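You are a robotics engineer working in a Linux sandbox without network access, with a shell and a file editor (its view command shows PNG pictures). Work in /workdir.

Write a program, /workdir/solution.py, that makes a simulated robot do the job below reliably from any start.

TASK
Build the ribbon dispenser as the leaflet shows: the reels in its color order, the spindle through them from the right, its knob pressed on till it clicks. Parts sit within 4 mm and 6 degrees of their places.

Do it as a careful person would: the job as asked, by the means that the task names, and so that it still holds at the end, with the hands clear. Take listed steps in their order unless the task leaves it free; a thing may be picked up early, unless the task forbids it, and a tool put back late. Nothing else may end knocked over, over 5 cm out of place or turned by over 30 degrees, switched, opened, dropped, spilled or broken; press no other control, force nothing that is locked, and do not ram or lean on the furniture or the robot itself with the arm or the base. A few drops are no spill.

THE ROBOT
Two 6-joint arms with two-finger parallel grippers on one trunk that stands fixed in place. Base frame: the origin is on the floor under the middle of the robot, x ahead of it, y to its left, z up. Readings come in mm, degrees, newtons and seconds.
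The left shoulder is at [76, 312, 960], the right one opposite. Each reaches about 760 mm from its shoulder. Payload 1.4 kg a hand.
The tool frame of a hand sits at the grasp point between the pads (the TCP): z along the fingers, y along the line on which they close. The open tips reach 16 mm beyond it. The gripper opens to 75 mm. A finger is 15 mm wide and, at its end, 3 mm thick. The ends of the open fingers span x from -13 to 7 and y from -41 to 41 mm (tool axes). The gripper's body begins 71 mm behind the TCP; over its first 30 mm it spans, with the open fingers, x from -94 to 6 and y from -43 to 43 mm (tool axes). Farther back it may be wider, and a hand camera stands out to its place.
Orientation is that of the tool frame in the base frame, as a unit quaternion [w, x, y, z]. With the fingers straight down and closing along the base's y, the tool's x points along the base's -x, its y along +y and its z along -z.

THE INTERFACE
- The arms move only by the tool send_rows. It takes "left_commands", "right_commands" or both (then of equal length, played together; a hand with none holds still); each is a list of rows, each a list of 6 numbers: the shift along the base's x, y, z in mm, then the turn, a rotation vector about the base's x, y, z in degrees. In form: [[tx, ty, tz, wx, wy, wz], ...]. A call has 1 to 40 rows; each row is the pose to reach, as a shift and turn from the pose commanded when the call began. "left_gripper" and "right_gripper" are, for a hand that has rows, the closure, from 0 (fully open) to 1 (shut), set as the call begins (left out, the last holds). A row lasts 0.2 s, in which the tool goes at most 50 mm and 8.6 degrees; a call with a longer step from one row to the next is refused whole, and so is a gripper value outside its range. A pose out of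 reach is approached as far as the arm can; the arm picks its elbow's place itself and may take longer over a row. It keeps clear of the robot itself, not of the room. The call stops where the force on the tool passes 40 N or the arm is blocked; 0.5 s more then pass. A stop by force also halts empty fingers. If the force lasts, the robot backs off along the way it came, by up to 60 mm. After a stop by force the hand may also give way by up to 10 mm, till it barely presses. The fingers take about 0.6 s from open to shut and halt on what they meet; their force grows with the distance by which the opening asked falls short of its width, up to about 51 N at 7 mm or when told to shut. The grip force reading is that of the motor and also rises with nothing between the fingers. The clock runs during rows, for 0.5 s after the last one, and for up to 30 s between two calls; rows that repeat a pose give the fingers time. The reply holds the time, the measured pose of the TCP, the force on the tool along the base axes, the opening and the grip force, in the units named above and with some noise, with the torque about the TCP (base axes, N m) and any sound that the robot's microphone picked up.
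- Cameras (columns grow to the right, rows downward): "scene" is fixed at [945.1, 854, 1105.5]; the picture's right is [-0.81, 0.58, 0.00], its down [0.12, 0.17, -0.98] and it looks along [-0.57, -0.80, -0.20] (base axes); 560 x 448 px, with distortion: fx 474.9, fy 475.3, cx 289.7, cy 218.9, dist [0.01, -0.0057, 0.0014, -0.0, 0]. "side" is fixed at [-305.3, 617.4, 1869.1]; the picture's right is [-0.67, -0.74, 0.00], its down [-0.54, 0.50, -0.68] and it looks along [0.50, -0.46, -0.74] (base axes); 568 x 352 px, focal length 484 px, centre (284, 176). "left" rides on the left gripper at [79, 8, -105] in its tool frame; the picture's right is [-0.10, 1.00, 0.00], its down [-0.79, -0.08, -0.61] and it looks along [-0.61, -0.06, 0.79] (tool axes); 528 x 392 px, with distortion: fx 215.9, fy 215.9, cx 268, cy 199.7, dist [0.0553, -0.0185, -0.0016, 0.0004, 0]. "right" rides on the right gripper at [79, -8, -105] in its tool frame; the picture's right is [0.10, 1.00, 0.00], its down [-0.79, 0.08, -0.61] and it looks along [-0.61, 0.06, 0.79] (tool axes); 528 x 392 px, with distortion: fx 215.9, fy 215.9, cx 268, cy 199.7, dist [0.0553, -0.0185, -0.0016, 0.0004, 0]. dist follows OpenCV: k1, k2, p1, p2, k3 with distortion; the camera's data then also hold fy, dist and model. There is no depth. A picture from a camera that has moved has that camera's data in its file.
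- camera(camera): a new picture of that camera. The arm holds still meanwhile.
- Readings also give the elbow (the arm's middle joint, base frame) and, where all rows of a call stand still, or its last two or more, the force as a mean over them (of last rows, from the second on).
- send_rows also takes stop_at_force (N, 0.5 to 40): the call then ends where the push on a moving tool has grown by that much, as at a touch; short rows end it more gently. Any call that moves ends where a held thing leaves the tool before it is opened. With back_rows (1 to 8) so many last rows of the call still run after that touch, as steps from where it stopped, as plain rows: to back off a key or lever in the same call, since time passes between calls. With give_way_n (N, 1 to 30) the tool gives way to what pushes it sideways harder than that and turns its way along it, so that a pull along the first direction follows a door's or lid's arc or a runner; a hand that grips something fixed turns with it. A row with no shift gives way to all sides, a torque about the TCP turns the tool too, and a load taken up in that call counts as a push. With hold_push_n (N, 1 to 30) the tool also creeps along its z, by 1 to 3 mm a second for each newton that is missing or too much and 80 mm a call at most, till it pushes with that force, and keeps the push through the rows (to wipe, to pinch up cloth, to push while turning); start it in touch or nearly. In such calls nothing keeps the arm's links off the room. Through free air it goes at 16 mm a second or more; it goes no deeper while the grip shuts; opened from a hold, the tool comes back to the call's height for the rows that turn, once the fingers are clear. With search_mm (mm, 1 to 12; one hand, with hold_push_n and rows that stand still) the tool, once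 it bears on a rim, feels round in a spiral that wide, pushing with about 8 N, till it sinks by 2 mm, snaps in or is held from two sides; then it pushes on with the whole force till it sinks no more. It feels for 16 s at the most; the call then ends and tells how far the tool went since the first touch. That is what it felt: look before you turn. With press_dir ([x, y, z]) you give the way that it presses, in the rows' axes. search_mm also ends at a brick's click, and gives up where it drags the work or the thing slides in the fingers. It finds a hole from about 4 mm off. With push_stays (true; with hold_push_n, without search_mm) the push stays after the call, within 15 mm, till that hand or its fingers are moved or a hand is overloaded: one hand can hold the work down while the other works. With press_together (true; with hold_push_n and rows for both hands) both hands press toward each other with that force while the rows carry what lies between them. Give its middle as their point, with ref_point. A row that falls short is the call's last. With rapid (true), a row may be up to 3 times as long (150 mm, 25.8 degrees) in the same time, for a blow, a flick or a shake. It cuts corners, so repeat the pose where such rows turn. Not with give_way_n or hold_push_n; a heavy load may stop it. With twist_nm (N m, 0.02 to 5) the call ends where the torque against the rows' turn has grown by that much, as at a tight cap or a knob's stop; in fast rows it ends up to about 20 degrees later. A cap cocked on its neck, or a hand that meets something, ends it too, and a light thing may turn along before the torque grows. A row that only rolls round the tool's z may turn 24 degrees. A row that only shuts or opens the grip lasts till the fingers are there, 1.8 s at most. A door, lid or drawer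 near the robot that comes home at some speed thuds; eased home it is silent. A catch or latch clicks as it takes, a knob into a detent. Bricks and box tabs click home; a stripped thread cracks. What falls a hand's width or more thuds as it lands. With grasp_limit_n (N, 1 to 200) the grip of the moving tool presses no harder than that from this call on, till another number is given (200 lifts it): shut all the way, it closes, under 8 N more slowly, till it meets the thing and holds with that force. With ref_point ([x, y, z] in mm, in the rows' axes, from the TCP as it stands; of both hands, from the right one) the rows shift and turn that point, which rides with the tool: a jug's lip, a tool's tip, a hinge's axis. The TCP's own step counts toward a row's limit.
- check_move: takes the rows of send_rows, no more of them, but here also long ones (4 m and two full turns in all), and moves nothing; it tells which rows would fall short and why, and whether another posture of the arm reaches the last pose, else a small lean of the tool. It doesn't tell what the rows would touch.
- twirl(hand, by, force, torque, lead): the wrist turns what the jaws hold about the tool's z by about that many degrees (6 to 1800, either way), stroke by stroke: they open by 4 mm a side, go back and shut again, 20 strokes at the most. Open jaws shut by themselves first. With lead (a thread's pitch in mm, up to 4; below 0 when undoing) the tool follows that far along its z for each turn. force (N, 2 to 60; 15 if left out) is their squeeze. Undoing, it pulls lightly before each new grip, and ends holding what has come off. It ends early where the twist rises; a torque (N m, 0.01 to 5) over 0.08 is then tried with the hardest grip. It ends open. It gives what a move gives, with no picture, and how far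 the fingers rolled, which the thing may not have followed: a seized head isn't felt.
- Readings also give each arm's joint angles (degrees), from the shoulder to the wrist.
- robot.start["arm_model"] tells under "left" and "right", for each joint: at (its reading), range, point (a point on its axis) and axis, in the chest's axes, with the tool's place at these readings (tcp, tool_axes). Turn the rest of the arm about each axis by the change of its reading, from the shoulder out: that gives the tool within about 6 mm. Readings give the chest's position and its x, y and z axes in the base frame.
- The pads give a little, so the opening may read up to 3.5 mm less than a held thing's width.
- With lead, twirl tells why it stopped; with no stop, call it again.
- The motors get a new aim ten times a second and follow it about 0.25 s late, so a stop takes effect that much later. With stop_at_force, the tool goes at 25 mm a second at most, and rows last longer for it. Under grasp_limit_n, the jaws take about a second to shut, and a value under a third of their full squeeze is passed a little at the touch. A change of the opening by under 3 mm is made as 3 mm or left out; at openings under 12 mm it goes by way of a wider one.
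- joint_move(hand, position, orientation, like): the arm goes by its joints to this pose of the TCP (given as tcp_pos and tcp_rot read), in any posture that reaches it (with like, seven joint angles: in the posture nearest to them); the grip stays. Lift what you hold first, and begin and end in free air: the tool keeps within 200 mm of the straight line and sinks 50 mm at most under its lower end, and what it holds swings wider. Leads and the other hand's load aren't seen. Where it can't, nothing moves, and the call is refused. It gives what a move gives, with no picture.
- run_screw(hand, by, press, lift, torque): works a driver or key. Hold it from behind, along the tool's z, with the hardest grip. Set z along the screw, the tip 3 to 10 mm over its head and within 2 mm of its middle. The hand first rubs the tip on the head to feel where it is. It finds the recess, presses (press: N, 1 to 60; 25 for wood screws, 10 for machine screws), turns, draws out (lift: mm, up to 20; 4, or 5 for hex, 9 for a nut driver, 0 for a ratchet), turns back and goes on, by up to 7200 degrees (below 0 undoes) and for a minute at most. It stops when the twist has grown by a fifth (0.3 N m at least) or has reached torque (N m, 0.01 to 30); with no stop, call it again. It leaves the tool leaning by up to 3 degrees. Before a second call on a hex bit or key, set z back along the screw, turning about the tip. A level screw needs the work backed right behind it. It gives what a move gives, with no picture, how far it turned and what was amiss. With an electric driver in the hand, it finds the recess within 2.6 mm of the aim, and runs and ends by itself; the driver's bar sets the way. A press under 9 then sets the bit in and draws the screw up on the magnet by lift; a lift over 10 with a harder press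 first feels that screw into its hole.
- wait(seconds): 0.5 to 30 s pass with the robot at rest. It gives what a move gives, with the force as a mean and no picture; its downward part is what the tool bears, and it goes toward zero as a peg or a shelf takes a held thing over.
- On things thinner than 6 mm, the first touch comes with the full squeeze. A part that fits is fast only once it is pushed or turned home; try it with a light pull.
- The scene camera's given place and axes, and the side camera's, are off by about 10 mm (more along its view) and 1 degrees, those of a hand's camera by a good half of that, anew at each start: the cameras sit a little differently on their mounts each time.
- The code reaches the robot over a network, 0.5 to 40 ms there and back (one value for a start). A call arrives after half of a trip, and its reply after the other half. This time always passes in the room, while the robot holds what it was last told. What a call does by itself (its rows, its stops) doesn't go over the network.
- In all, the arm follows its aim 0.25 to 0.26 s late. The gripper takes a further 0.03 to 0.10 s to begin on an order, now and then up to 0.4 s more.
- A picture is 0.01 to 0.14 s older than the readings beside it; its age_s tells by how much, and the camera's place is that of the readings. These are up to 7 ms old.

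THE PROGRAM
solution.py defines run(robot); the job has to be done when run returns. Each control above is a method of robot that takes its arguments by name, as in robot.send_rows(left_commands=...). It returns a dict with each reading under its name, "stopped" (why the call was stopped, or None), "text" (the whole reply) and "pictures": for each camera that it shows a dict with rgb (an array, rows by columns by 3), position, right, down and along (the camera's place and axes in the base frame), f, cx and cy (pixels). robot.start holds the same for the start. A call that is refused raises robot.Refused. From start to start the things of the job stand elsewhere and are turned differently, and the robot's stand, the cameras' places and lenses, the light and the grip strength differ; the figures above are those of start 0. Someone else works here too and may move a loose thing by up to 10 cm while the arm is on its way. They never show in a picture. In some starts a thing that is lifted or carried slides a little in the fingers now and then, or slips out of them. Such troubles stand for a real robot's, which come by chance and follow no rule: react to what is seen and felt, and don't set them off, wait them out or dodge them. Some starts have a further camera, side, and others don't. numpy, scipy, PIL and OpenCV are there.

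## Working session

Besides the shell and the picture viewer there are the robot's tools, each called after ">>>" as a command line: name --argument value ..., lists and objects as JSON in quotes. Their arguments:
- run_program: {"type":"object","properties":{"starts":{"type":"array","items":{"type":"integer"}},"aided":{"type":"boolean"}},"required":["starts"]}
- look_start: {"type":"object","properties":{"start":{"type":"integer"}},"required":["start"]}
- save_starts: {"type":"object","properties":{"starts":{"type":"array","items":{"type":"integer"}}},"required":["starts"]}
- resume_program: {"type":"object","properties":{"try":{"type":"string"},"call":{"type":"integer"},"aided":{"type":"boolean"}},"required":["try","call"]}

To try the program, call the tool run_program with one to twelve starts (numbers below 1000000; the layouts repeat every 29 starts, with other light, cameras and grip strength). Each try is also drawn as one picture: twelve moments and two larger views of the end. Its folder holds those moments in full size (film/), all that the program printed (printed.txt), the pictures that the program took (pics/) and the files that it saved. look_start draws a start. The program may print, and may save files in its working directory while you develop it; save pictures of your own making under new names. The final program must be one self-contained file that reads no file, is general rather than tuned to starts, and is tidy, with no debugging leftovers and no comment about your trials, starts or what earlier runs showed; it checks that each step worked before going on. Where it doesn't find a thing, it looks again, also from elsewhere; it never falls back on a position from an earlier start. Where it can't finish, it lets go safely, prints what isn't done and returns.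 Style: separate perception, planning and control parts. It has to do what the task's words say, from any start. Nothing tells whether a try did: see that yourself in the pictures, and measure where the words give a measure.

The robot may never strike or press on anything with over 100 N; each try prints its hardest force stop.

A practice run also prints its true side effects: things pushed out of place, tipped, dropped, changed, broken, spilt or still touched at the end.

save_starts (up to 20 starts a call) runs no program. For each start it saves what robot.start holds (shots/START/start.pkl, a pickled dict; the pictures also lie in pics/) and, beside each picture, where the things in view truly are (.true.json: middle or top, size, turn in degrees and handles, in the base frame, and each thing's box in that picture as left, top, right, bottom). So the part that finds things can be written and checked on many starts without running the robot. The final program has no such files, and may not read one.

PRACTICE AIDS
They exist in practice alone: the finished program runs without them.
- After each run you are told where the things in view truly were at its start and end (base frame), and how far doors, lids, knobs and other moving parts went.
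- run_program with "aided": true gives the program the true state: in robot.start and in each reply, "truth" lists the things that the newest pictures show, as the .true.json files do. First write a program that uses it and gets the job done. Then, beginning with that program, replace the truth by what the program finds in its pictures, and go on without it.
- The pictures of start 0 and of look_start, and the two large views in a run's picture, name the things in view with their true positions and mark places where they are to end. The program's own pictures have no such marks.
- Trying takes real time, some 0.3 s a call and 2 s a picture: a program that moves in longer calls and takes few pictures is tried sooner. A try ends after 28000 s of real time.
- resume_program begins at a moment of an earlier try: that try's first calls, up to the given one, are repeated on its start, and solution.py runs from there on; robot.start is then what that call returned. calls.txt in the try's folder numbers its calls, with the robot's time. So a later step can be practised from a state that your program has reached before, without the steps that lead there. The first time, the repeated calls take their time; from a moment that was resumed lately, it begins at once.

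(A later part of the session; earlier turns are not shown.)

```bash
cd /workdir && ls && ls runs | tail -15 && wc -l src/*.py && cat dev/build.py && cat dev/full.py && cat dev/p.sh
```

```text
dev
pics
runs
shots
solution.py
src
start0
view
043_start74
043_start77
043_start78
043_start79
043_start80
044_start104
044_start105
044_start73
044_start81
044_start83
044_start85
044_start86
044_start93
044_start95
044_start96
   111 src/a_geometry.py
    76 src/b_kinematics.py
   140 src/c_shapes.py
   187 src/c_tkit.py
   236 src/d_picture.py
    86 src/e_fitting.py
   122 src/f_calibration.py
   276 src/g_search.py
    77 src/g_watch.py
   178 src/h_planning.py
   355 src/i_transfer.py
   236 src/m_control.py
    52 src/n_moving.py
    89 src/o_scouting.py
    92 src/p_handling.py
   184 src/q_seating.py
   119 src/r_building.py
  2616 total
"""Concatenates src/ into the self-contained program."""
import glob,sys
DOC='''"""Builds the ribbon dispenser: posts, reels, spindle, knob and top rail, in the leaflet's order.

The hand cameras find their own true place from the cutting mat's grid, which also teaches a model of
each arm's errors. Parts are found, and followed in the hand, by fitting their shapes to the pictures.
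The file runs from geometry over perception and planning to control and the steps of the job.
"""
'''
parts=[open(f).read().strip('\n') for f in sorted(glob.glob('/workdir/src/*.py'))]
out=DOC+'\n'+'\n\n\n'.join(parts)+'\n'
open(sys.argv[1] if len(sys.argv)>1 else '/workdir/solution.py','w').write(out); print(len(out.splitlines()),'lines')
import sys
sys.path.insert(0,'/workdir/dev')
from drive import *
@guarded
def run(robot):
    b=start(robot)
    wrap(Scout,'survey',lambda *a:save(b,'survey'))
    wrap(Builder,'fit',lambda b,r,pre,part:pre or save(b,str(b.kit.parts.index(part))),lambda b,part:part.seated)
    try: b.build()
    except (GiveUp,Setback) as e: print('GIVEUP',e)
    b.withdraw()
#!/bin/bash
# p.sh run [grep pattern]
f=$(ls -d /workdir/runs/$1* | head -1)/full.txt
grep -E "${2:-.}" $f | sed 's/^ *//; s/ (was.*//; s/ aside \[-*0.0 -*0.0 -*0.0\]//; s/-0\.0/0/g; s/ 0\.0/ 0/g' | cut -c1-${W:-170}
```

```bash
cd /workdir && dev/p.sh 044_start83 REVIEW; grep camera runs/044_start83/calls.txt | tail -5; ls runs/044_start83
```

```text
[412] REVIEW 0.2/1.0/0.5 0/0.4/0.2 0/0.4/0.6 -0.1/0.6/1.9 -0.4/0.5/0.3 -0.3/0.4/0.2 0.1/0.4/0.4
[603] REVIEW 0.2/0.6/0.3 0/0.2/0.1 -0.2/0.4/0.1 -0.1/0.5/0.1 -0.1/0.7/1.1 -0.1/0.4/0.6 0.2/0.6/0.7 -0.5/0.4/0.0 -0.3/0.3/1.2 -0.1/0.7/0.2
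587 1145.1 s camera
594 1157.8 s camera
595 1157.9 s camera
600 1171.8 s camera
603 1178.4 s camera
calls.txt
film
film.png
full.txt
log.pkl
moves.pkl
pics
printed.txt
solution.py
state_0.pkl
state_1.pkl
state_2.pkl
state_3.pkl
state_4.pkl
state_5.pkl
state_6.pkl
state_7.pkl
state_8.pkl
state_9.pkl
state_survey.pkl
```

```bash
cd /workdir && cat dev/see.py | head -40; AT='[40,0,55]' S=420 C=3 RAW=1 python3 dev/see.py 044_start83 base 110 594 595 603 2>&1 | tail -3
```

```text
"""usage: see.py run part r call call ... : crops round a part with the fitted outlines"""
from drive import *
from crop import crop
KIT=Kit(); BY={p.name:p for p in [KIT.base]+KIT.parts}
def folder(run): return sorted(glob.glob(f'/workdir/runs/{run}*'))[0]
def entries(run): return {e['n']:e for e in pickle.load(open(folder(run)+'/log.pkl','rb'))}
def picture(e):
    R=e['read']; K=e['K']; p=Picture(dict(rgb=e['rgb'],position=R[:3,3],right=R[:3,0],down=R[:3,1],along=R[:3,2],f=K[0,0],fy=K[1,1],cx=K[0,2],cy=K[1,2],dist=e['dist']))
    p.pose,p.located,p.spread=e['pose'],e['located'],e['spread']; p.hands=[(SHAPES[k],T) for k,T in e['hands']]; return p
def name_of(s): return [n for n in BY if n.startswith(s)][0]
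if __name__=='__main__':
    E=entries(sys.argv[1]); names=[name_of(s) for s in sys.argv[2].split(',')]; r=float(sys.argv[3]); ims=[]; size=int(os.environ.get('S',300))
    for n in sys.argv[4:]:
        e=E[int(n)]; p=picture(e); T=e['parts'][names[0]]
        items=[(BY[k].shape,e['parts'][k]) for k in names if e['parts'][k] is not None]*(not os.environ.get('RAW'))+(p.hands[:2] if os.environ.get('F') else [])
        at=apply(T,eval(os.environ.get('AT','[0,0,0]')))
        ims.append(lab(crop(p,at,r,size,items) if r else overlay(p,items,1),n))
    mont(ims,int(os.environ.get('C',4)),'/workdir/view/a.png')
```

```bash
cd /workdir && cat src/a_geometry.py src/b_kinematics.py src/c_shapes.py src/c_tkit.py
```

```text
import itertools
from collections import namedtuple
from contextlib import suppress
from enum import Enum
from functools import partial

import cv2
import numpy as np
from scipy.ndimage import gaussian_filter
from scipy.spatial import ConvexHull
from scipy.spatial.transform import Rotation

# ======================================================================================
# Geometry: poses are 4 x 4 matrices or stacks of them, lengths are mm and angles degrees.
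# ======================================================================================

EX, EY, EZ = np.eye(3)


def unit(v):
    v = np.asarray(v, float)
    return v / np.maximum(np.linalg.norm(v, axis=-1, keepdims=True), 1e-12)


def norm(v):
    return np.linalg.norm(v, axis=-1)


def rot(vector):
    """Rotation matrices of rotation vectors."""
    vector = np.asarray(vector, float)
    return Rotation.from_rotvec(np.radians(vector).reshape(-1, 3)).as_matrix().reshape(vector.shape + (3,))


def rotvec(T):
    return np.degrees(Rotation.from_matrix(T[..., :3, :3].reshape(-1, 3, 3)).as_rotvec()).reshape(T.shape[:-2] + (3,))


def pose(p=(0, 0, 0), R=np.eye(3)):
    p = np.asarray(p, float)
    T = np.zeros(np.broadcast_shapes(p.shape[:-1], R.shape[:-2]) + (4, 4))
    T[..., :3, :3], T[..., :3, 3], T[..., 3, 3] = R, p, 1
    return T


def turn(axis, angle):
    """Poses turned about a unit axis through the origin."""
    K, angle = np.cross(np.eye(3), axis), np.radians(angle)
    return pose(R=np.eye(3) + np.multiply.outer(np.sin(angle), K) + np.multiply.outer(1 - np.cos(angle), K @ K))


def origin(T):
    return T[..., :3, 3]


def inverse(T):
    R = np.swapaxes(T[..., :3, :3], -1, -2)
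    return pose(-(R @ T[..., :3, 3:])[..., 0], R)


def apply(T, points):
    """Points carried by one pose, or by each of a stack."""
    moved = np.asarray(points, float) @ np.swapaxes(T[..., :3, :3], -1, -2)
    return moved + (origin(T) if T.ndim == 2 else origin(T)[..., None, :])


def shifted(T, shift):
    return pose(origin(T) + shift, T[..., :3, :3])


def nudged(T, step):
    """The pose shifted by the step's first half and turned about its own origin by the second."""
    step = np.asarray(step, float)
    return pose(origin(T) + step[..., :3], rot(step[..., 3:]) @ T[..., :3, :3])


def difference(A, B):
    """The step that takes pose B to pose A."""
    return np.concatenate([origin(A) - origin(B), rotvec(A[..., :3, :3] @ np.swapaxes(B[..., :3, :3], -1, -2))], -1)


def angle_between(a, b):
    return np.degrees(np.arccos(np.clip((unit(a) * unit(b)).sum(-1), -1, 1)))


def turn_onto(a, b):
    """The smallest rotation that takes direction a to direction b."""
    axis = np.cross(unit(a), unit(b))
    if norm(axis) < 1e-9:
        axis = np.cross(a, EX if abs(unit(a)[0]) < 0.9 else EY)
    return rot(unit(axis) * angle_between(a, b))


def frame(z, y):
    """Axes with the given z and a y as near as possible to the given one."""
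    x = unit(np.cross(y, z))
    z = np.broadcast_to(unit(z), x.shape)
    return np.stack([x, np.cross(z, x), z], -1)


def spiral(axis, count):
    """Points spread evenly over the plane across an axis, from its middle outward; the second lies 1 from the first."""
    steps = np.arange(count)
    return np.sqrt(steps)[:, None] * (turn(axis, 137.5 * steps)[:, :3, :3] @ np.roll(axis, 1))


def twist(point, axis, at):
    """How a pose whose origin is at a place shifts and turns for one degree about an axis through a point."""
    return np.concatenate([np.radians(np.cross(axis, at - point)), axis + 0 * at], -1)


# ======================================================================================
# The arms' nominal kinematics, in the robot's base frame. side is 1 for left, -1 for right.
# ======================================================================================

SIDES = {"left": 1, "right": -1}
JOINT_RANGE = np.array([[-148, -88, 2, -88, 2, -118], [173, 118, 175, 88, 178, 118]], float)
UPPER_ARM, FOREARM, WRIST = 264.0, np.array([245.0, 0, 60]), 74.0
WRIST_TO_TOOL = pose([-44, 0, -166.3], np.diag([-1.0, 1, -1]))
LINK_MASSES = ((1.4, (0, 0, 132)), (1.0, (122, 0, 50)), (0.45, (0, 0, -55)), (0.4, (0, 0, -10)), (0.7, (-5, 0, -70)))


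def joint_axes(side):
    return np.array([-side * EZ, EY, EY, EY, side * EX, side * EZ])


def chain(side, q):
    """The frames of the six joints and, last, of the tool."""
    offsets = ((60, 300 * side, 960), (20, 0, 0), (0, 0, UPPER_ARM), FOREARM, (0, 0, -WRIST), (0, 0, 0))
    angles = np.asarray(q, float) - [0, 0, 90, 90, 90, 0]
    frames = [np.eye(4)]
    for k, axis in enumerate(joint_axes(side)):
        frames.append(frames[-1] @ shifted(turn(axis, angles[..., k]), offsets[k]))
    return np.stack(frames[1:] + [frames[-1] @ WRIST_TO_TOOL], -3)


def joint_lines(side, frames):
    """A point on each joint's axis, and its direction."""
    return origin(frames[..., :6, :, :]), (frames[..., :6, :3, :3] @ joint_axes(side)[:, :, None])[..., 0]


def joints_for(side, tool):
    """The joint angles for tool poses, and by how many degrees they stay within the arm's range and reach."""
    wrist = tool @ inverse(WRIST_TO_TOOL)
    place = origin(wrist) - [60, 300 * side, 960]
    swing = np.degrees(np.arctan2(place[..., 1], place[..., 0]))
    R = turn(EZ, -swing) @ wrist
    pitch = np.arctan2(R[..., 0, 2], R[..., 2, 2])
    lean = -np.degrees(np.arcsin(np.clip(R[..., 1, 2], -1, 1)))
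    R = turn(EX, -lean) @ turn(EY, -np.degrees(pitch)) @ R
    roll = np.degrees(np.arctan2(R[..., 1, 0], R[..., 0, 0]))
    out, up = norm(place[..., :2]) - 20 + WRIST * np.sin(pitch), place[..., 2] + WRIST * np.cos(pitch)
    forearm = norm(FOREARM)
    cosine = (out ** 2 + up ** 2 - UPPER_ARM ** 2 - forearm ** 2) / (2 * UPPER_ARM * forearm)
    bend = np.arccos(np.clip(cosine, -1, 1))
    shoulder = np.degrees(np.arctan2(out, up) - np.arctan2(forearm * np.sin(bend), UPPER_ARM + forearm * np.cos(bend)))
    elbow = np.degrees(bend + np.arctan2(FOREARM[2], FOREARM[0]))
    q = np.stack([-side * swing, shoulder, elbow, np.degrees(pitch) + 180 - shoulder - elbow, 90 + side * lean, side * roll], -1)
    return q, joint_room(q) - 100 * np.maximum(abs(cosine) - 1, 0)


def joint_room(q):
    """Degrees to the nearest end of a joint's range; a nearly straight elbow counts as one."""
    return np.minimum(np.minimum(q - JOINT_RANGE[0], JOINT_RANGE[1] - q).min(-1), (q[..., 2] - 26) / 2)


def weight_torques(side, q):
    """What the arm's own weight puts on each joint, in N m."""
    frames = chain(side, q)
    points, axes = joint_lines(side, frames)
    torques = np.zeros(np.shape(q))
    for link, (mass, middle) in enumerate(LINK_MASSES, 1):
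        lever = apply(frames[..., link, :, :], [middle]) - points
        torques += (np.cross(lever, [0, 0, -9.81e-3 * mass]) * axes).sum(-1) * (np.arange(6) <= link)
    return torques


def read_joints(name, reply):
    """The joint angles of a reply, sharpened by its reading of the tool's pose."""
    q = np.delete(np.array(reply[name + "_joint angles"], float), 2)
    frames = chain(SIDES[name], q)
    read = pose(reply[name + "_tcp_pos"], Rotation.from_quat(np.roll(reply[name + "_tcp_rot"], -1)).as_matrix())
    weights = np.repeat([10.0, 20.0], 3)
    J = twist(*joint_lines(SIDES[name], frames), origin(frames[6])).T * weights[:, None]
    return q + np.linalg.solve(J.T @ J + 625 * np.eye(6), J.T @ (weights * difference(read, frames[6])))


# ======================================================================================
# Shapes: things are unions of convex pieces. They serve for seeing and for keeping clear.
# ======================================================================================

COLOURS = ("mat", "grey", "dull", "wood", "brown", "red", "yellow", "blue", "pink", "green")


def box(x, y, z):
    return np.array([(a, b, c) for a in x for b in y for c in z], float)


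def circle(radius, z, count=32):
    a = np.arange(count) * 2 * np.pi / count
    return np.c_[radius * np.cos(a), radius * np.sin(a), np.full(count, float(z))]


def lathe(*rings, count=32):
    """The corners of a piece that is round about z, from pairs of radius and z."""
    return np.vstack([circle(radius, z, count) for radius, z in rings])


def rectangle(x, y, z):
    return box(x, y, [z])[[0, 1, 3, 2]]


def along(start, end, step):
    count = max(1, int(round(norm(end - start) / step)))
    return start + np.outer((np.arange(count) + 0.5) / count, end - start)


class Shape:
    """pieces: (corners, colour) of convex solids. marks: (closed line, outward normal) of holes and rings on their faces.

    paint gives the colours of points of the skin where a piece has more than one.
    """

    EDGE_STEP = 2.5

    def __init__(self, pieces, marks=(), skin_step=6.0, paint=None):
        self.planes, self.bounds, lines, skin = [], [], [], []
        for corners, colour in pieces:
            hull = ConvexHull(corners)
            self.planes.append(np.unique(np.round(hull.equations, 4), axis=0))
            self.bounds.append(np.array([corners.min(0), corners.max(0)]))
            lines += [line + (-1 if paint else COLOURS.index(colour),) for line in self._edges(hull)]
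            skin += [(point, normal, colour) for point, normal in self._skin(hull, skin_step)]
        for line, normal in marks:
            lines += [(a, b, normal, normal, False, -1) for a, b in zip(line, np.roll(line, -1, 0))]
        self.pieces, self.marks, self.skin_step = [corners for corners, _ in pieces], marks, skin_step
        self.corners = np.vstack(self.pieces)
        self.low, self.high = self.corners.min(0), self.corners.max(0)
        self.middle = (self.low + self.high) / 2
        self.radius = norm(self.corners - self.middle).max()
        samples = [(p, unit(b - a), min(norm(b - a), self.EDGE_STEP), *rest) for a, b, *rest in lines for p in along(a, b, self.EDGE_STEP)]
        self.edge, self.tangent, self.length, self.left, self.right, self.smooth, self.edge_colour = map(np.array, zip(*samples))
        points, normals, colours = map(np.array, zip(*skin))
        outer = self.distance(points + 0.3 * normals) > 0
        self.skin, self.normal, self.colour = points[outer], normals[outer], colours[outer]
        self.colour = np.array([COLOURS.index(colour) for colour in (paint(self.skin) if paint else self.colour)])
        self.sketch = self.skin[::1 + len(self.skin) // 20]
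        cloud = np.vstack([self.corners, self.edge[~self.smooth], self.skin])
        self.cloud = cloud[np.unique(np.round(cloud / skin_step), axis=0, return_index=True)[1]]

    @staticmethod
    def _edges(hull):
        normals = hull.equations[:, :3]
        for face, neighbours in enumerate(hull.neighbors):
            for k, other in enumerate(neighbours):
                bend = angle_between(normals[face], normals[other])
                if other > face and bend > 0.5:
                    yield *hull.points[np.delete(hull.simplices[face], k)], normals[face], normals[other], bend < 31

    @staticmethod
    def _skin(hull, step):
        random = np.random.default_rng(0)
        a, b, c = np.moveaxis(hull.points[hull.simplices], 1, 0)
        area = np.cumsum(norm(np.cross(b - a, c - a))) / 2
        faces = np.searchsorted(area, np.arange(0, area[-1], step ** 2))
        share = random.dirichlet([1, 1, 1], len(faces))
        return zip(np.einsum("nk,nkd->nd", share, hull.points[hull.simplices[faces]]), hull.equations[faces, :3])

    def distance(self, points, far=40.0):
        """A lower bound of each point's distance from the shape, up to far; below zero inside it."""
        flat = points.reshape(-1, 3)
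        result = np.full(len(flat), far)
        near = np.flatnonzero(np.maximum(self.low - flat, flat - self.high).max(1) < far)
        for planes, (low, high) in zip(self.planes, self.bounds):
            outside = np.maximum(low - flat[near], flat[near] - high)
            gap = np.where(outside.max(1) > 0, norm(np.maximum(outside, 0)), -far)
            closer = gap < result[near]
            rows = near[closer]
            gap = np.maximum(gap[closer], (flat[rows] @ planes[:, :3].T + planes[:, 3]).max(1))
            result[rows] = np.minimum(result[rows], gap)
        return result.reshape(points.shape[:-1])

    def hides(self, eye, points, margin):
        """Which points lie in or behind the shape, grown by a margin, as seen from the eye."""
        hidden = np.zeros(len(points), bool)
        sight = points - eye
        middle = self.middle - eye
        nearest = np.clip(sight @ middle / (sight ** 2).sum(1), 0, 1)
        rows = np.flatnonzero(norm(sight * nearest[:, None] - middle) < self.radius + 2 * abs(margin))
        for planes in self.planes if len(rows) else ():
            rate = sight[rows] @ planes[:, :3].T
            cut = (margin - planes[:, :3] @ eye - planes[:, 3]) / np.where(abs(rate) < 1e-9, 1e-9, rate)
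            enter, leave = np.where(rate < -1e-9, cut, 0).max(1), np.where(rate < -1e-9, 1, cut).min(1)
            hidden[rows] |= np.maximum(enter, 0) < np.minimum(leave, 1)
        return hidden

    def outline(self, eye):
        """Which of the edge points show as lines from the eye."""
        sight = unit(eye - self.edge)
        left, right = (sight * self.left).sum(1), (sight * self.right).sum(1)
        shown = np.flatnonzero(np.where(self.smooth, left * right < 0, np.maximum(left, right) > 0.03))
        return shown[~self.hides(eye, self.edge[shown], -0.25)]


def mirrored(corners):
    return corners * [1, -1, 1]


def finger_section(z, back, front, thickness):
    return box([back, front], [0, thickness], [z])


FINGER_SECTIONS = [finger_section(*s) for s in ((16, -4, 6, 3), (-10, -28, 6.5, 7), (-38, -54, 7, 18), (-55, -90, 7.5, 25), (-68, -90, 7.5, 25))]
FINGER_PIECES = [np.vstack(FINGER_SECTIONS[k:k + 2]) for k in range(4)]
FINGERS = {1: Shape([(piece, "grey") for piece in FINGER_PIECES], skin_step=8),
           -1: Shape([(mirrored(piece), "grey") for piece in FINGER_PIECES], skin_step=8)}
PALM = Shape([(box([-94, 8], [-45, 45], [-92, -62]), "grey"), (lathe((36, -92), (33, -195), count=12) - 44 * EX, "grey")], skin_step=16)
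CAMERA_HOUSING = Shape([(box([-10, 70], [-14, 14], [-125, -95]), "grey"), (box([62, 104], [-28, 28], [-135, -90]), "grey")], skin_step=14)
WRIST_LINK = Shape([(apply(turn(EX, 90), lathe((32, -36), (32, 36), count=8)), "grey"),
                    (box([-36, 50], [-32, 32], [-104, -30]), "grey"),
                    (apply(turn(EY, 90), lathe((31, 30), (31, 93), count=12)) - WRIST * EZ, "grey")], skin_step=20)
FOREARM_LINK = Shape([(np.vstack([box([0], [-35, 35], [-30, 85]), box([245], [-30, 30], [32, 88])]), "grey")], skin_step=30)


def hand_shapes(tool, opening, camera=True):
    fingers = [(FINGERS[s], tool @ pose(np.multiply.outer(opening, s * EY / 2))) for s in (1, -1)]
    return fingers + [(PALM, tool)] + [(CAMERA_HOUSING, tool)] * camera
# ======================================================================================
# The kit, as the leaflet shows it. Round parts have z along their axis; the others have
# the axes that they end up with. Seats are given in the frame of the dispenser's base.
# ======================================================================================

SLOT_Y, PLATE_TOP, AXLE_HEIGHT, RAIL_HEIGHT, POCKET_PITCH = 82.0, 21.5, 53.5, 99.5, 28.0
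HEAD_Y, KNOB_Y = -99.0, 99.0
REELS_FROM_LEFT = ("red", "yellow", "blue", "pink", "green")
ACROSS = turn(EX, -90)


def reel_shape(colour):
    def paint(points):
        radius = norm(points[:, :2])
        return np.where((abs(points[:, 2]) < 9.4) | (abs(radius - 19) < 5), colour, "grey")

    rings = [(circle(radius, 11 * s), s * EZ) for s in (1, -1) for radius in (8, 14, 24)]
    flanges = [(lathe((28, 9.5 * s), (28, 11 * s), count=48), "grey") for s in (1, -1)]
    return Shape([(lathe((26.8, -9.5), (26.8, 9.5), count=48), colour)] + flanges, rings, paint=paint)


BASE = Shape([(box([-40, 40], [-105, 105], [0, PLATE_TOP]), "wood"), (box([-32, 32], [-71.5, 71.5], [PLATE_TOP, 41.5]), "wood")],
             [(rectangle([-15.5, 15.5], [y - 6, y + 6], PLATE_TOP), EZ) for y in (SLOT_Y, -SLOT_Y)], skin_step=10)
POST = Shape([(np.vstack([box([-25.5, 25.5], [-6, 6], [-32, 22.5]), box([-17, 17], [-6, 6], [40])]), "wood"),
              (box([-15, 15], [-5.5, 5.5], [-48, -32]), "wood"), (lathe((4, 40), (4, 48), (2.5, 52), count=16), "wood")],
             [(apply(ACROSS, circle(4.5, 6, 16)), EY), (apply(ACROSS, circle(5, -6, 16)), -EY)])
POST_SEATS = [pose([0, y, AXLE_HEIGHT]) for y in (-SLOT_Y, SLOT_Y)]
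FRAME = Shape([(corners, "wood") for corners in BASE.pieces + [apply(T, POST.pieces[k]) for T in POST_SEATS for k in (0, 2)]],
              [(apply(T, line), normal) for T in POST_SEATS for line, normal in POST.marks], skin_step=8)
RAIL = Shape([(box([-15, 15], [-100, 100], [-6, 6]), "wood")],
             [(circle(4.5, 6 * s, 16) + y * EY, s * EZ) for s in (1, -1) for y in (SLOT_Y, -SLOT_Y)])
KNOB = Shape([(lathe((12, -10), (12, 8), (10, 10)), "brown")], [(circle(4, -10, 12), -EZ)], skin_step=4)
SPINDLE = Shape([(lathe((10, -10), (12, -8), (12, 10)), "brown"), (lathe((4, 10), (4, 193), (2.5, 198.5), count=16), "grey")], skin_step=4)


def blocks(corners, places, colour="wood"):
    return Shape([(corners + [x, y, 0], colour) for x, y in places], skin_step=20)


# What is fixed to the board: the holders of the posts, and the rests of the spindle and of the rail.
FIXTURES = [blocks(box([-22, 22], [-12, 12], [0, 15.5]), [(90, 200), (90, 280)]),
            blocks(box([-13, 13], [-6, 6], [0, 14]), [(-105.5, 40), (-105.5, -60)]),
            blocks(box([-22, 22], [-5, 5], [0, 8]), [(110, -240), (110, -340)])]
SPINDLE_ON_RESTS = shifted(ACROSS, [-105.5, -99.3, 16])
TABLE_TOP, TABLE_FRONT = -9.0, -190.0

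# The room in which the leaflet stands, leaning back behind the mat.
LEAFLET = Shape([(np.vstack([box([198, 420], [-275, 275], [TABLE_TOP]), box([290, 420], [-275, 275], [270])]), "grey")], skin_step=200)

# A grasp is a pose of the tool in the part's frame. final tells whether it is fit for seating the part.
Grasp = namedtuple("Grasp", "tool width final cost")


def pinches(centres, closing, first, angles, depths, width, final):
    """Grasps that close along one axis and come from several angles round it.

    centres are pairs of a point and its cost; depths are pairs of how far the fingertips pass that point and its cost.
    """
    grasps = []
    for (centre, far), angle, (depth, shallow), sign in itertools.product(centres, angles, depths, (1, -1)):
        axes = frame(apply(turn(closing, angle), first), sign * closing)
        grasps.append(Grasp(pose(centre - axes @ [0, 0, 16 - depth], axes), width, final, far + shallow))
    return grasps


def squared(in_hand, grasp):
    """A part's pose in the hand once the pads have centred it and lie on it."""
    closing, middle = grasp.tool[:3, 1], origin(grasp.tool)
    centre = apply(in_hand, middle)
    return pose(centre * [1, 0, 1], turn_onto(in_hand[:3, :3] @ closing, EY) @ in_hand[:3, :3]) @ pose(-middle)


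class Kind:
    """What one sort of part is like.

    symmetries: its turns that change nothing. rests: the poses in which it lies or stands on a level top.
    way_in: the direction, in the base's frame, in which it goes home; mouths: how far short of home it can be caught on a rim;
    tips: its points that have to find their way; aim: by how many mm and degrees they may miss.
    """

    def __init__(self, shape, colour, symmetries, rests, grasps=(), squeeze=200, way_in=-EZ, mouths=(0,), lead=25, tips=(), aim=None):
        self.shape, self.colour, self.symmetries, self.squeeze = shape, COLOURS.index(colour), symmetries, squeeze
        self.rests = np.array([shifted(T, -EZ * apply(T, shape.corners)[:, 2].min()) for T in rests])
        self.grasps, self.way_in, self.mouths, self.entry, self.lead = list(grasps), way_in, mouths, mouths[0], lead
        self.tips, self.aim = np.array(tips, float), aim
        self.round = len(symmetries) > 4

    def nearest(self, T, other):
        """Of the poses that look like T, the one turned least from the other."""
        if self.round:
            axes = np.array([T[:3, :3] @ flip[:3, 2] for flip in self.symmetries])
            axis = axes[np.argmax(axes @ other[:3, 2])]
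            return pose(origin(T), turn_onto(other[:3, 2], axis) @ other[:3, :3])
        alike = T @ self.symmetries
        return alike[np.argmin(norm(difference(alike, other)[:, 3:]))]


UPRIGHT, ROUND = np.eye(4), turn(EZ, np.arange(0, 360, 15.0))
FULL_CIRCLE = np.arange(-180, 180, 15.0)

BASE_KIND, FRAME_KIND = (Kind(shape, "wood", turn(EZ, np.array([0, 180.0])), [UPRIGHT]) for shape in (BASE, FRAME))
POST_KIND = Kind(
    POST, "wood", UPRIGHT[None], [UPRIGHT, turn(EX, 90), turn(EX, -90)],
    pinches([(18 * EZ, 0), (28 * EZ, 0.8)], EY, -EZ, np.arange(-90, 91, 10), [(18, 0)], 12, True)
    + pinches([(5 * EZ, 0.5)], EX, -EZ, FULL_CIRCLE, [(12, 0), (2.5, 1)], 52, False),
    mouths=(16,), lead=45, tips=[(-13, 0, -48), (13, 0, -48)], aim=((0.45, 0.4, 3.5), (2.5, 2.5, 3)))
REEL_KINDS = {colour: Kind(
    reel_shape(colour), colour, np.concatenate([ROUND, ROUND @ turn(EX, 180)]), [UPRIGHT, turn(EX, 90)],
    pinches([(0 * EZ, 0.3)], EY, -EZ, (0, 15, 30, 45, 55, 90), [(7, 0)], 56, False)
    + pinches([(21 * EX, 0)], EZ, -EX, [0], [(6, 0)], 22, True)[:1],
    squeeze=22, mouths=(19,), lead=45, tips=[(0, 0, 0)], aim=((1.5, 0.7, 3.5), (1.5, 20, 1.5))) for colour in REELS_FROM_LEFT}
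SPINDLE_KIND = Kind(
    SPINDLE, "brown", ROUND, [turn(EX, 92.4)],
    pinches([(-2 * EZ, 0)], EY, EZ, np.arange(0, 121, 15), [(8, 0)], 24, True),
    way_in=EY, mouths=(187.5, 23.5), lead=18, tips=[(0, 0, 198.5)], aim=((0.9, 3.5, 0.9), (0.8, 20, 0.8)))
KNOB_KIND = Kind(
    KNOB, "brown", ROUND, [UPRIGHT, turn(EX, 90), turn(EX, 180)],
    pinches([(0 * EZ, 0)], EY, -EZ, np.arange(0, 181, 15), [(6, 0), (3, 0.6)], 24, True)
    + pinches([(0 * EZ, 0.5)], EZ, EX, [0], [(7, 0)], 20, False),
    way_in=-EY, mouths=(11,), lead=20, tips=[(0, 0, -10)], aim=((0.6, 3.5, 0.6), (2.5, 20, 2.5)))
RAIL_KIND = Kind(
    RAIL, "wood", turn(EZ, np.array([0, 180.0])), [UPRIGHT],
    pinches([(y * EY, (y / 70) ** 2) for y in (0, 30, 60, 85)], EX, -EZ, np.arange(-80, 81, 10), [(4, 0), (1.5, 0.5), (-1, 1.5)], 30, True)
    + pinches([(y * EY, 1 + (y / 70) ** 2) for y in (0, 45)], EZ, EX, FULL_CIRCLE, [(4, 0)], 12, True),
    mouths=(12,), lead=35, tips=[(0, SLOT_Y, -6), (0, -SLOT_Y, -6)], aim=((0.9, 0.8, 3.5), (1.2, 2.5, 20)))


class Part:
    """A part of the kit: its seat, where it is over the board if that is known, and which arm holds it how."""

    def __init__(self, name, kind, seat=None):
        self.name, self.kind, self.shape, self.seat = name, kind, kind.shape, seat
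        self.lies, self.seated, self.doubtful = None, False, False
        self.holder = self.in_hand = self.grasp = None
        self.setbacks_in_hand = 0

    @property
    def pose(self):
        return self.holder.tool() @ self.in_hand if self.holder else self.lies


class Kit:
    """The base, and the other parts in the leaflet's order."""

    def __init__(self):
        self.base = Part("base", BASE_KIND)
        self.posts = [Part(f"{name} post", POST_KIND, seat) for name, seat in zip(("right", "left"), POST_SEATS)]
        self.reels = [Part(f"{colour} reel", REEL_KINDS[colour], shifted(ACROSS, [0, (2 - k) * POCKET_PITCH, AXLE_HEIGHT]))
                      for k, colour in enumerate(REELS_FROM_LEFT)]
        self.spindle = Part("spindle", SPINDLE_KIND, shifted(ACROSS, [0, HEAD_Y, AXLE_HEIGHT]))
        self.knob = Part("knob", KNOB_KIND, shifted(ACROSS, [0, KNOB_Y, AXLE_HEIGHT]))
        self.rail = Part("top rail", RAIL_KIND, pose(RAIL_HEIGHT * EZ))
        self.parts = self.posts + self.reels + [self.spindle, self.knob, self.rail]

    def home(self, part):
        return self.base.lies @ part.seat

    def way_in(self, part):
        return self.base.lies[:3, :3] @ part.kind.way_in

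    def progress(self, part):
        """How far a part is short of home along its way in, how far its tips are beside that way, and how far it is turned."""
        home = part.kind.nearest(self.home(part), part.pose)
        miss = apply(home, part.kind.tips) - apply(part.pose, part.kind.tips)
        return (miss @ self.way_in(part)).mean(), norm(np.cross(miss, self.way_in(part))).max(), norm(difference(home, part.pose)[3:])

    def guided(self, part):
        """Whether a part is some way into its seat."""
        short, aside, turned = self.progress(part)
        return -5 < short < part.kind.entry and aside < 6 and turned < 12

    def in_seat(self, part):
        short, aside, turned = self.progress(part)
        return abs(short) < 2.5 and aside < 3 and turned < 5

    def put(self, part, T):
        """Notes where a part lies. What is seated in the base goes with it."""
        if part is self.base and part.lies is not None:
            for other in self.parts:
                if other.seated and not other.holder:
                    other.lies = T @ inverse(part.lies) @ other.lies
        part.lies = T

    def things(self, *without):
        """The shapes and poses of all that is known to be there, but for some parts."""
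        parts = [part for part in [self.base] + self.parts if part not in without and part.pose is not None]
        return [(part.shape, part.pose) for part in parts] + [(shape, np.eye(4)) for shape in FIXTURES]
```

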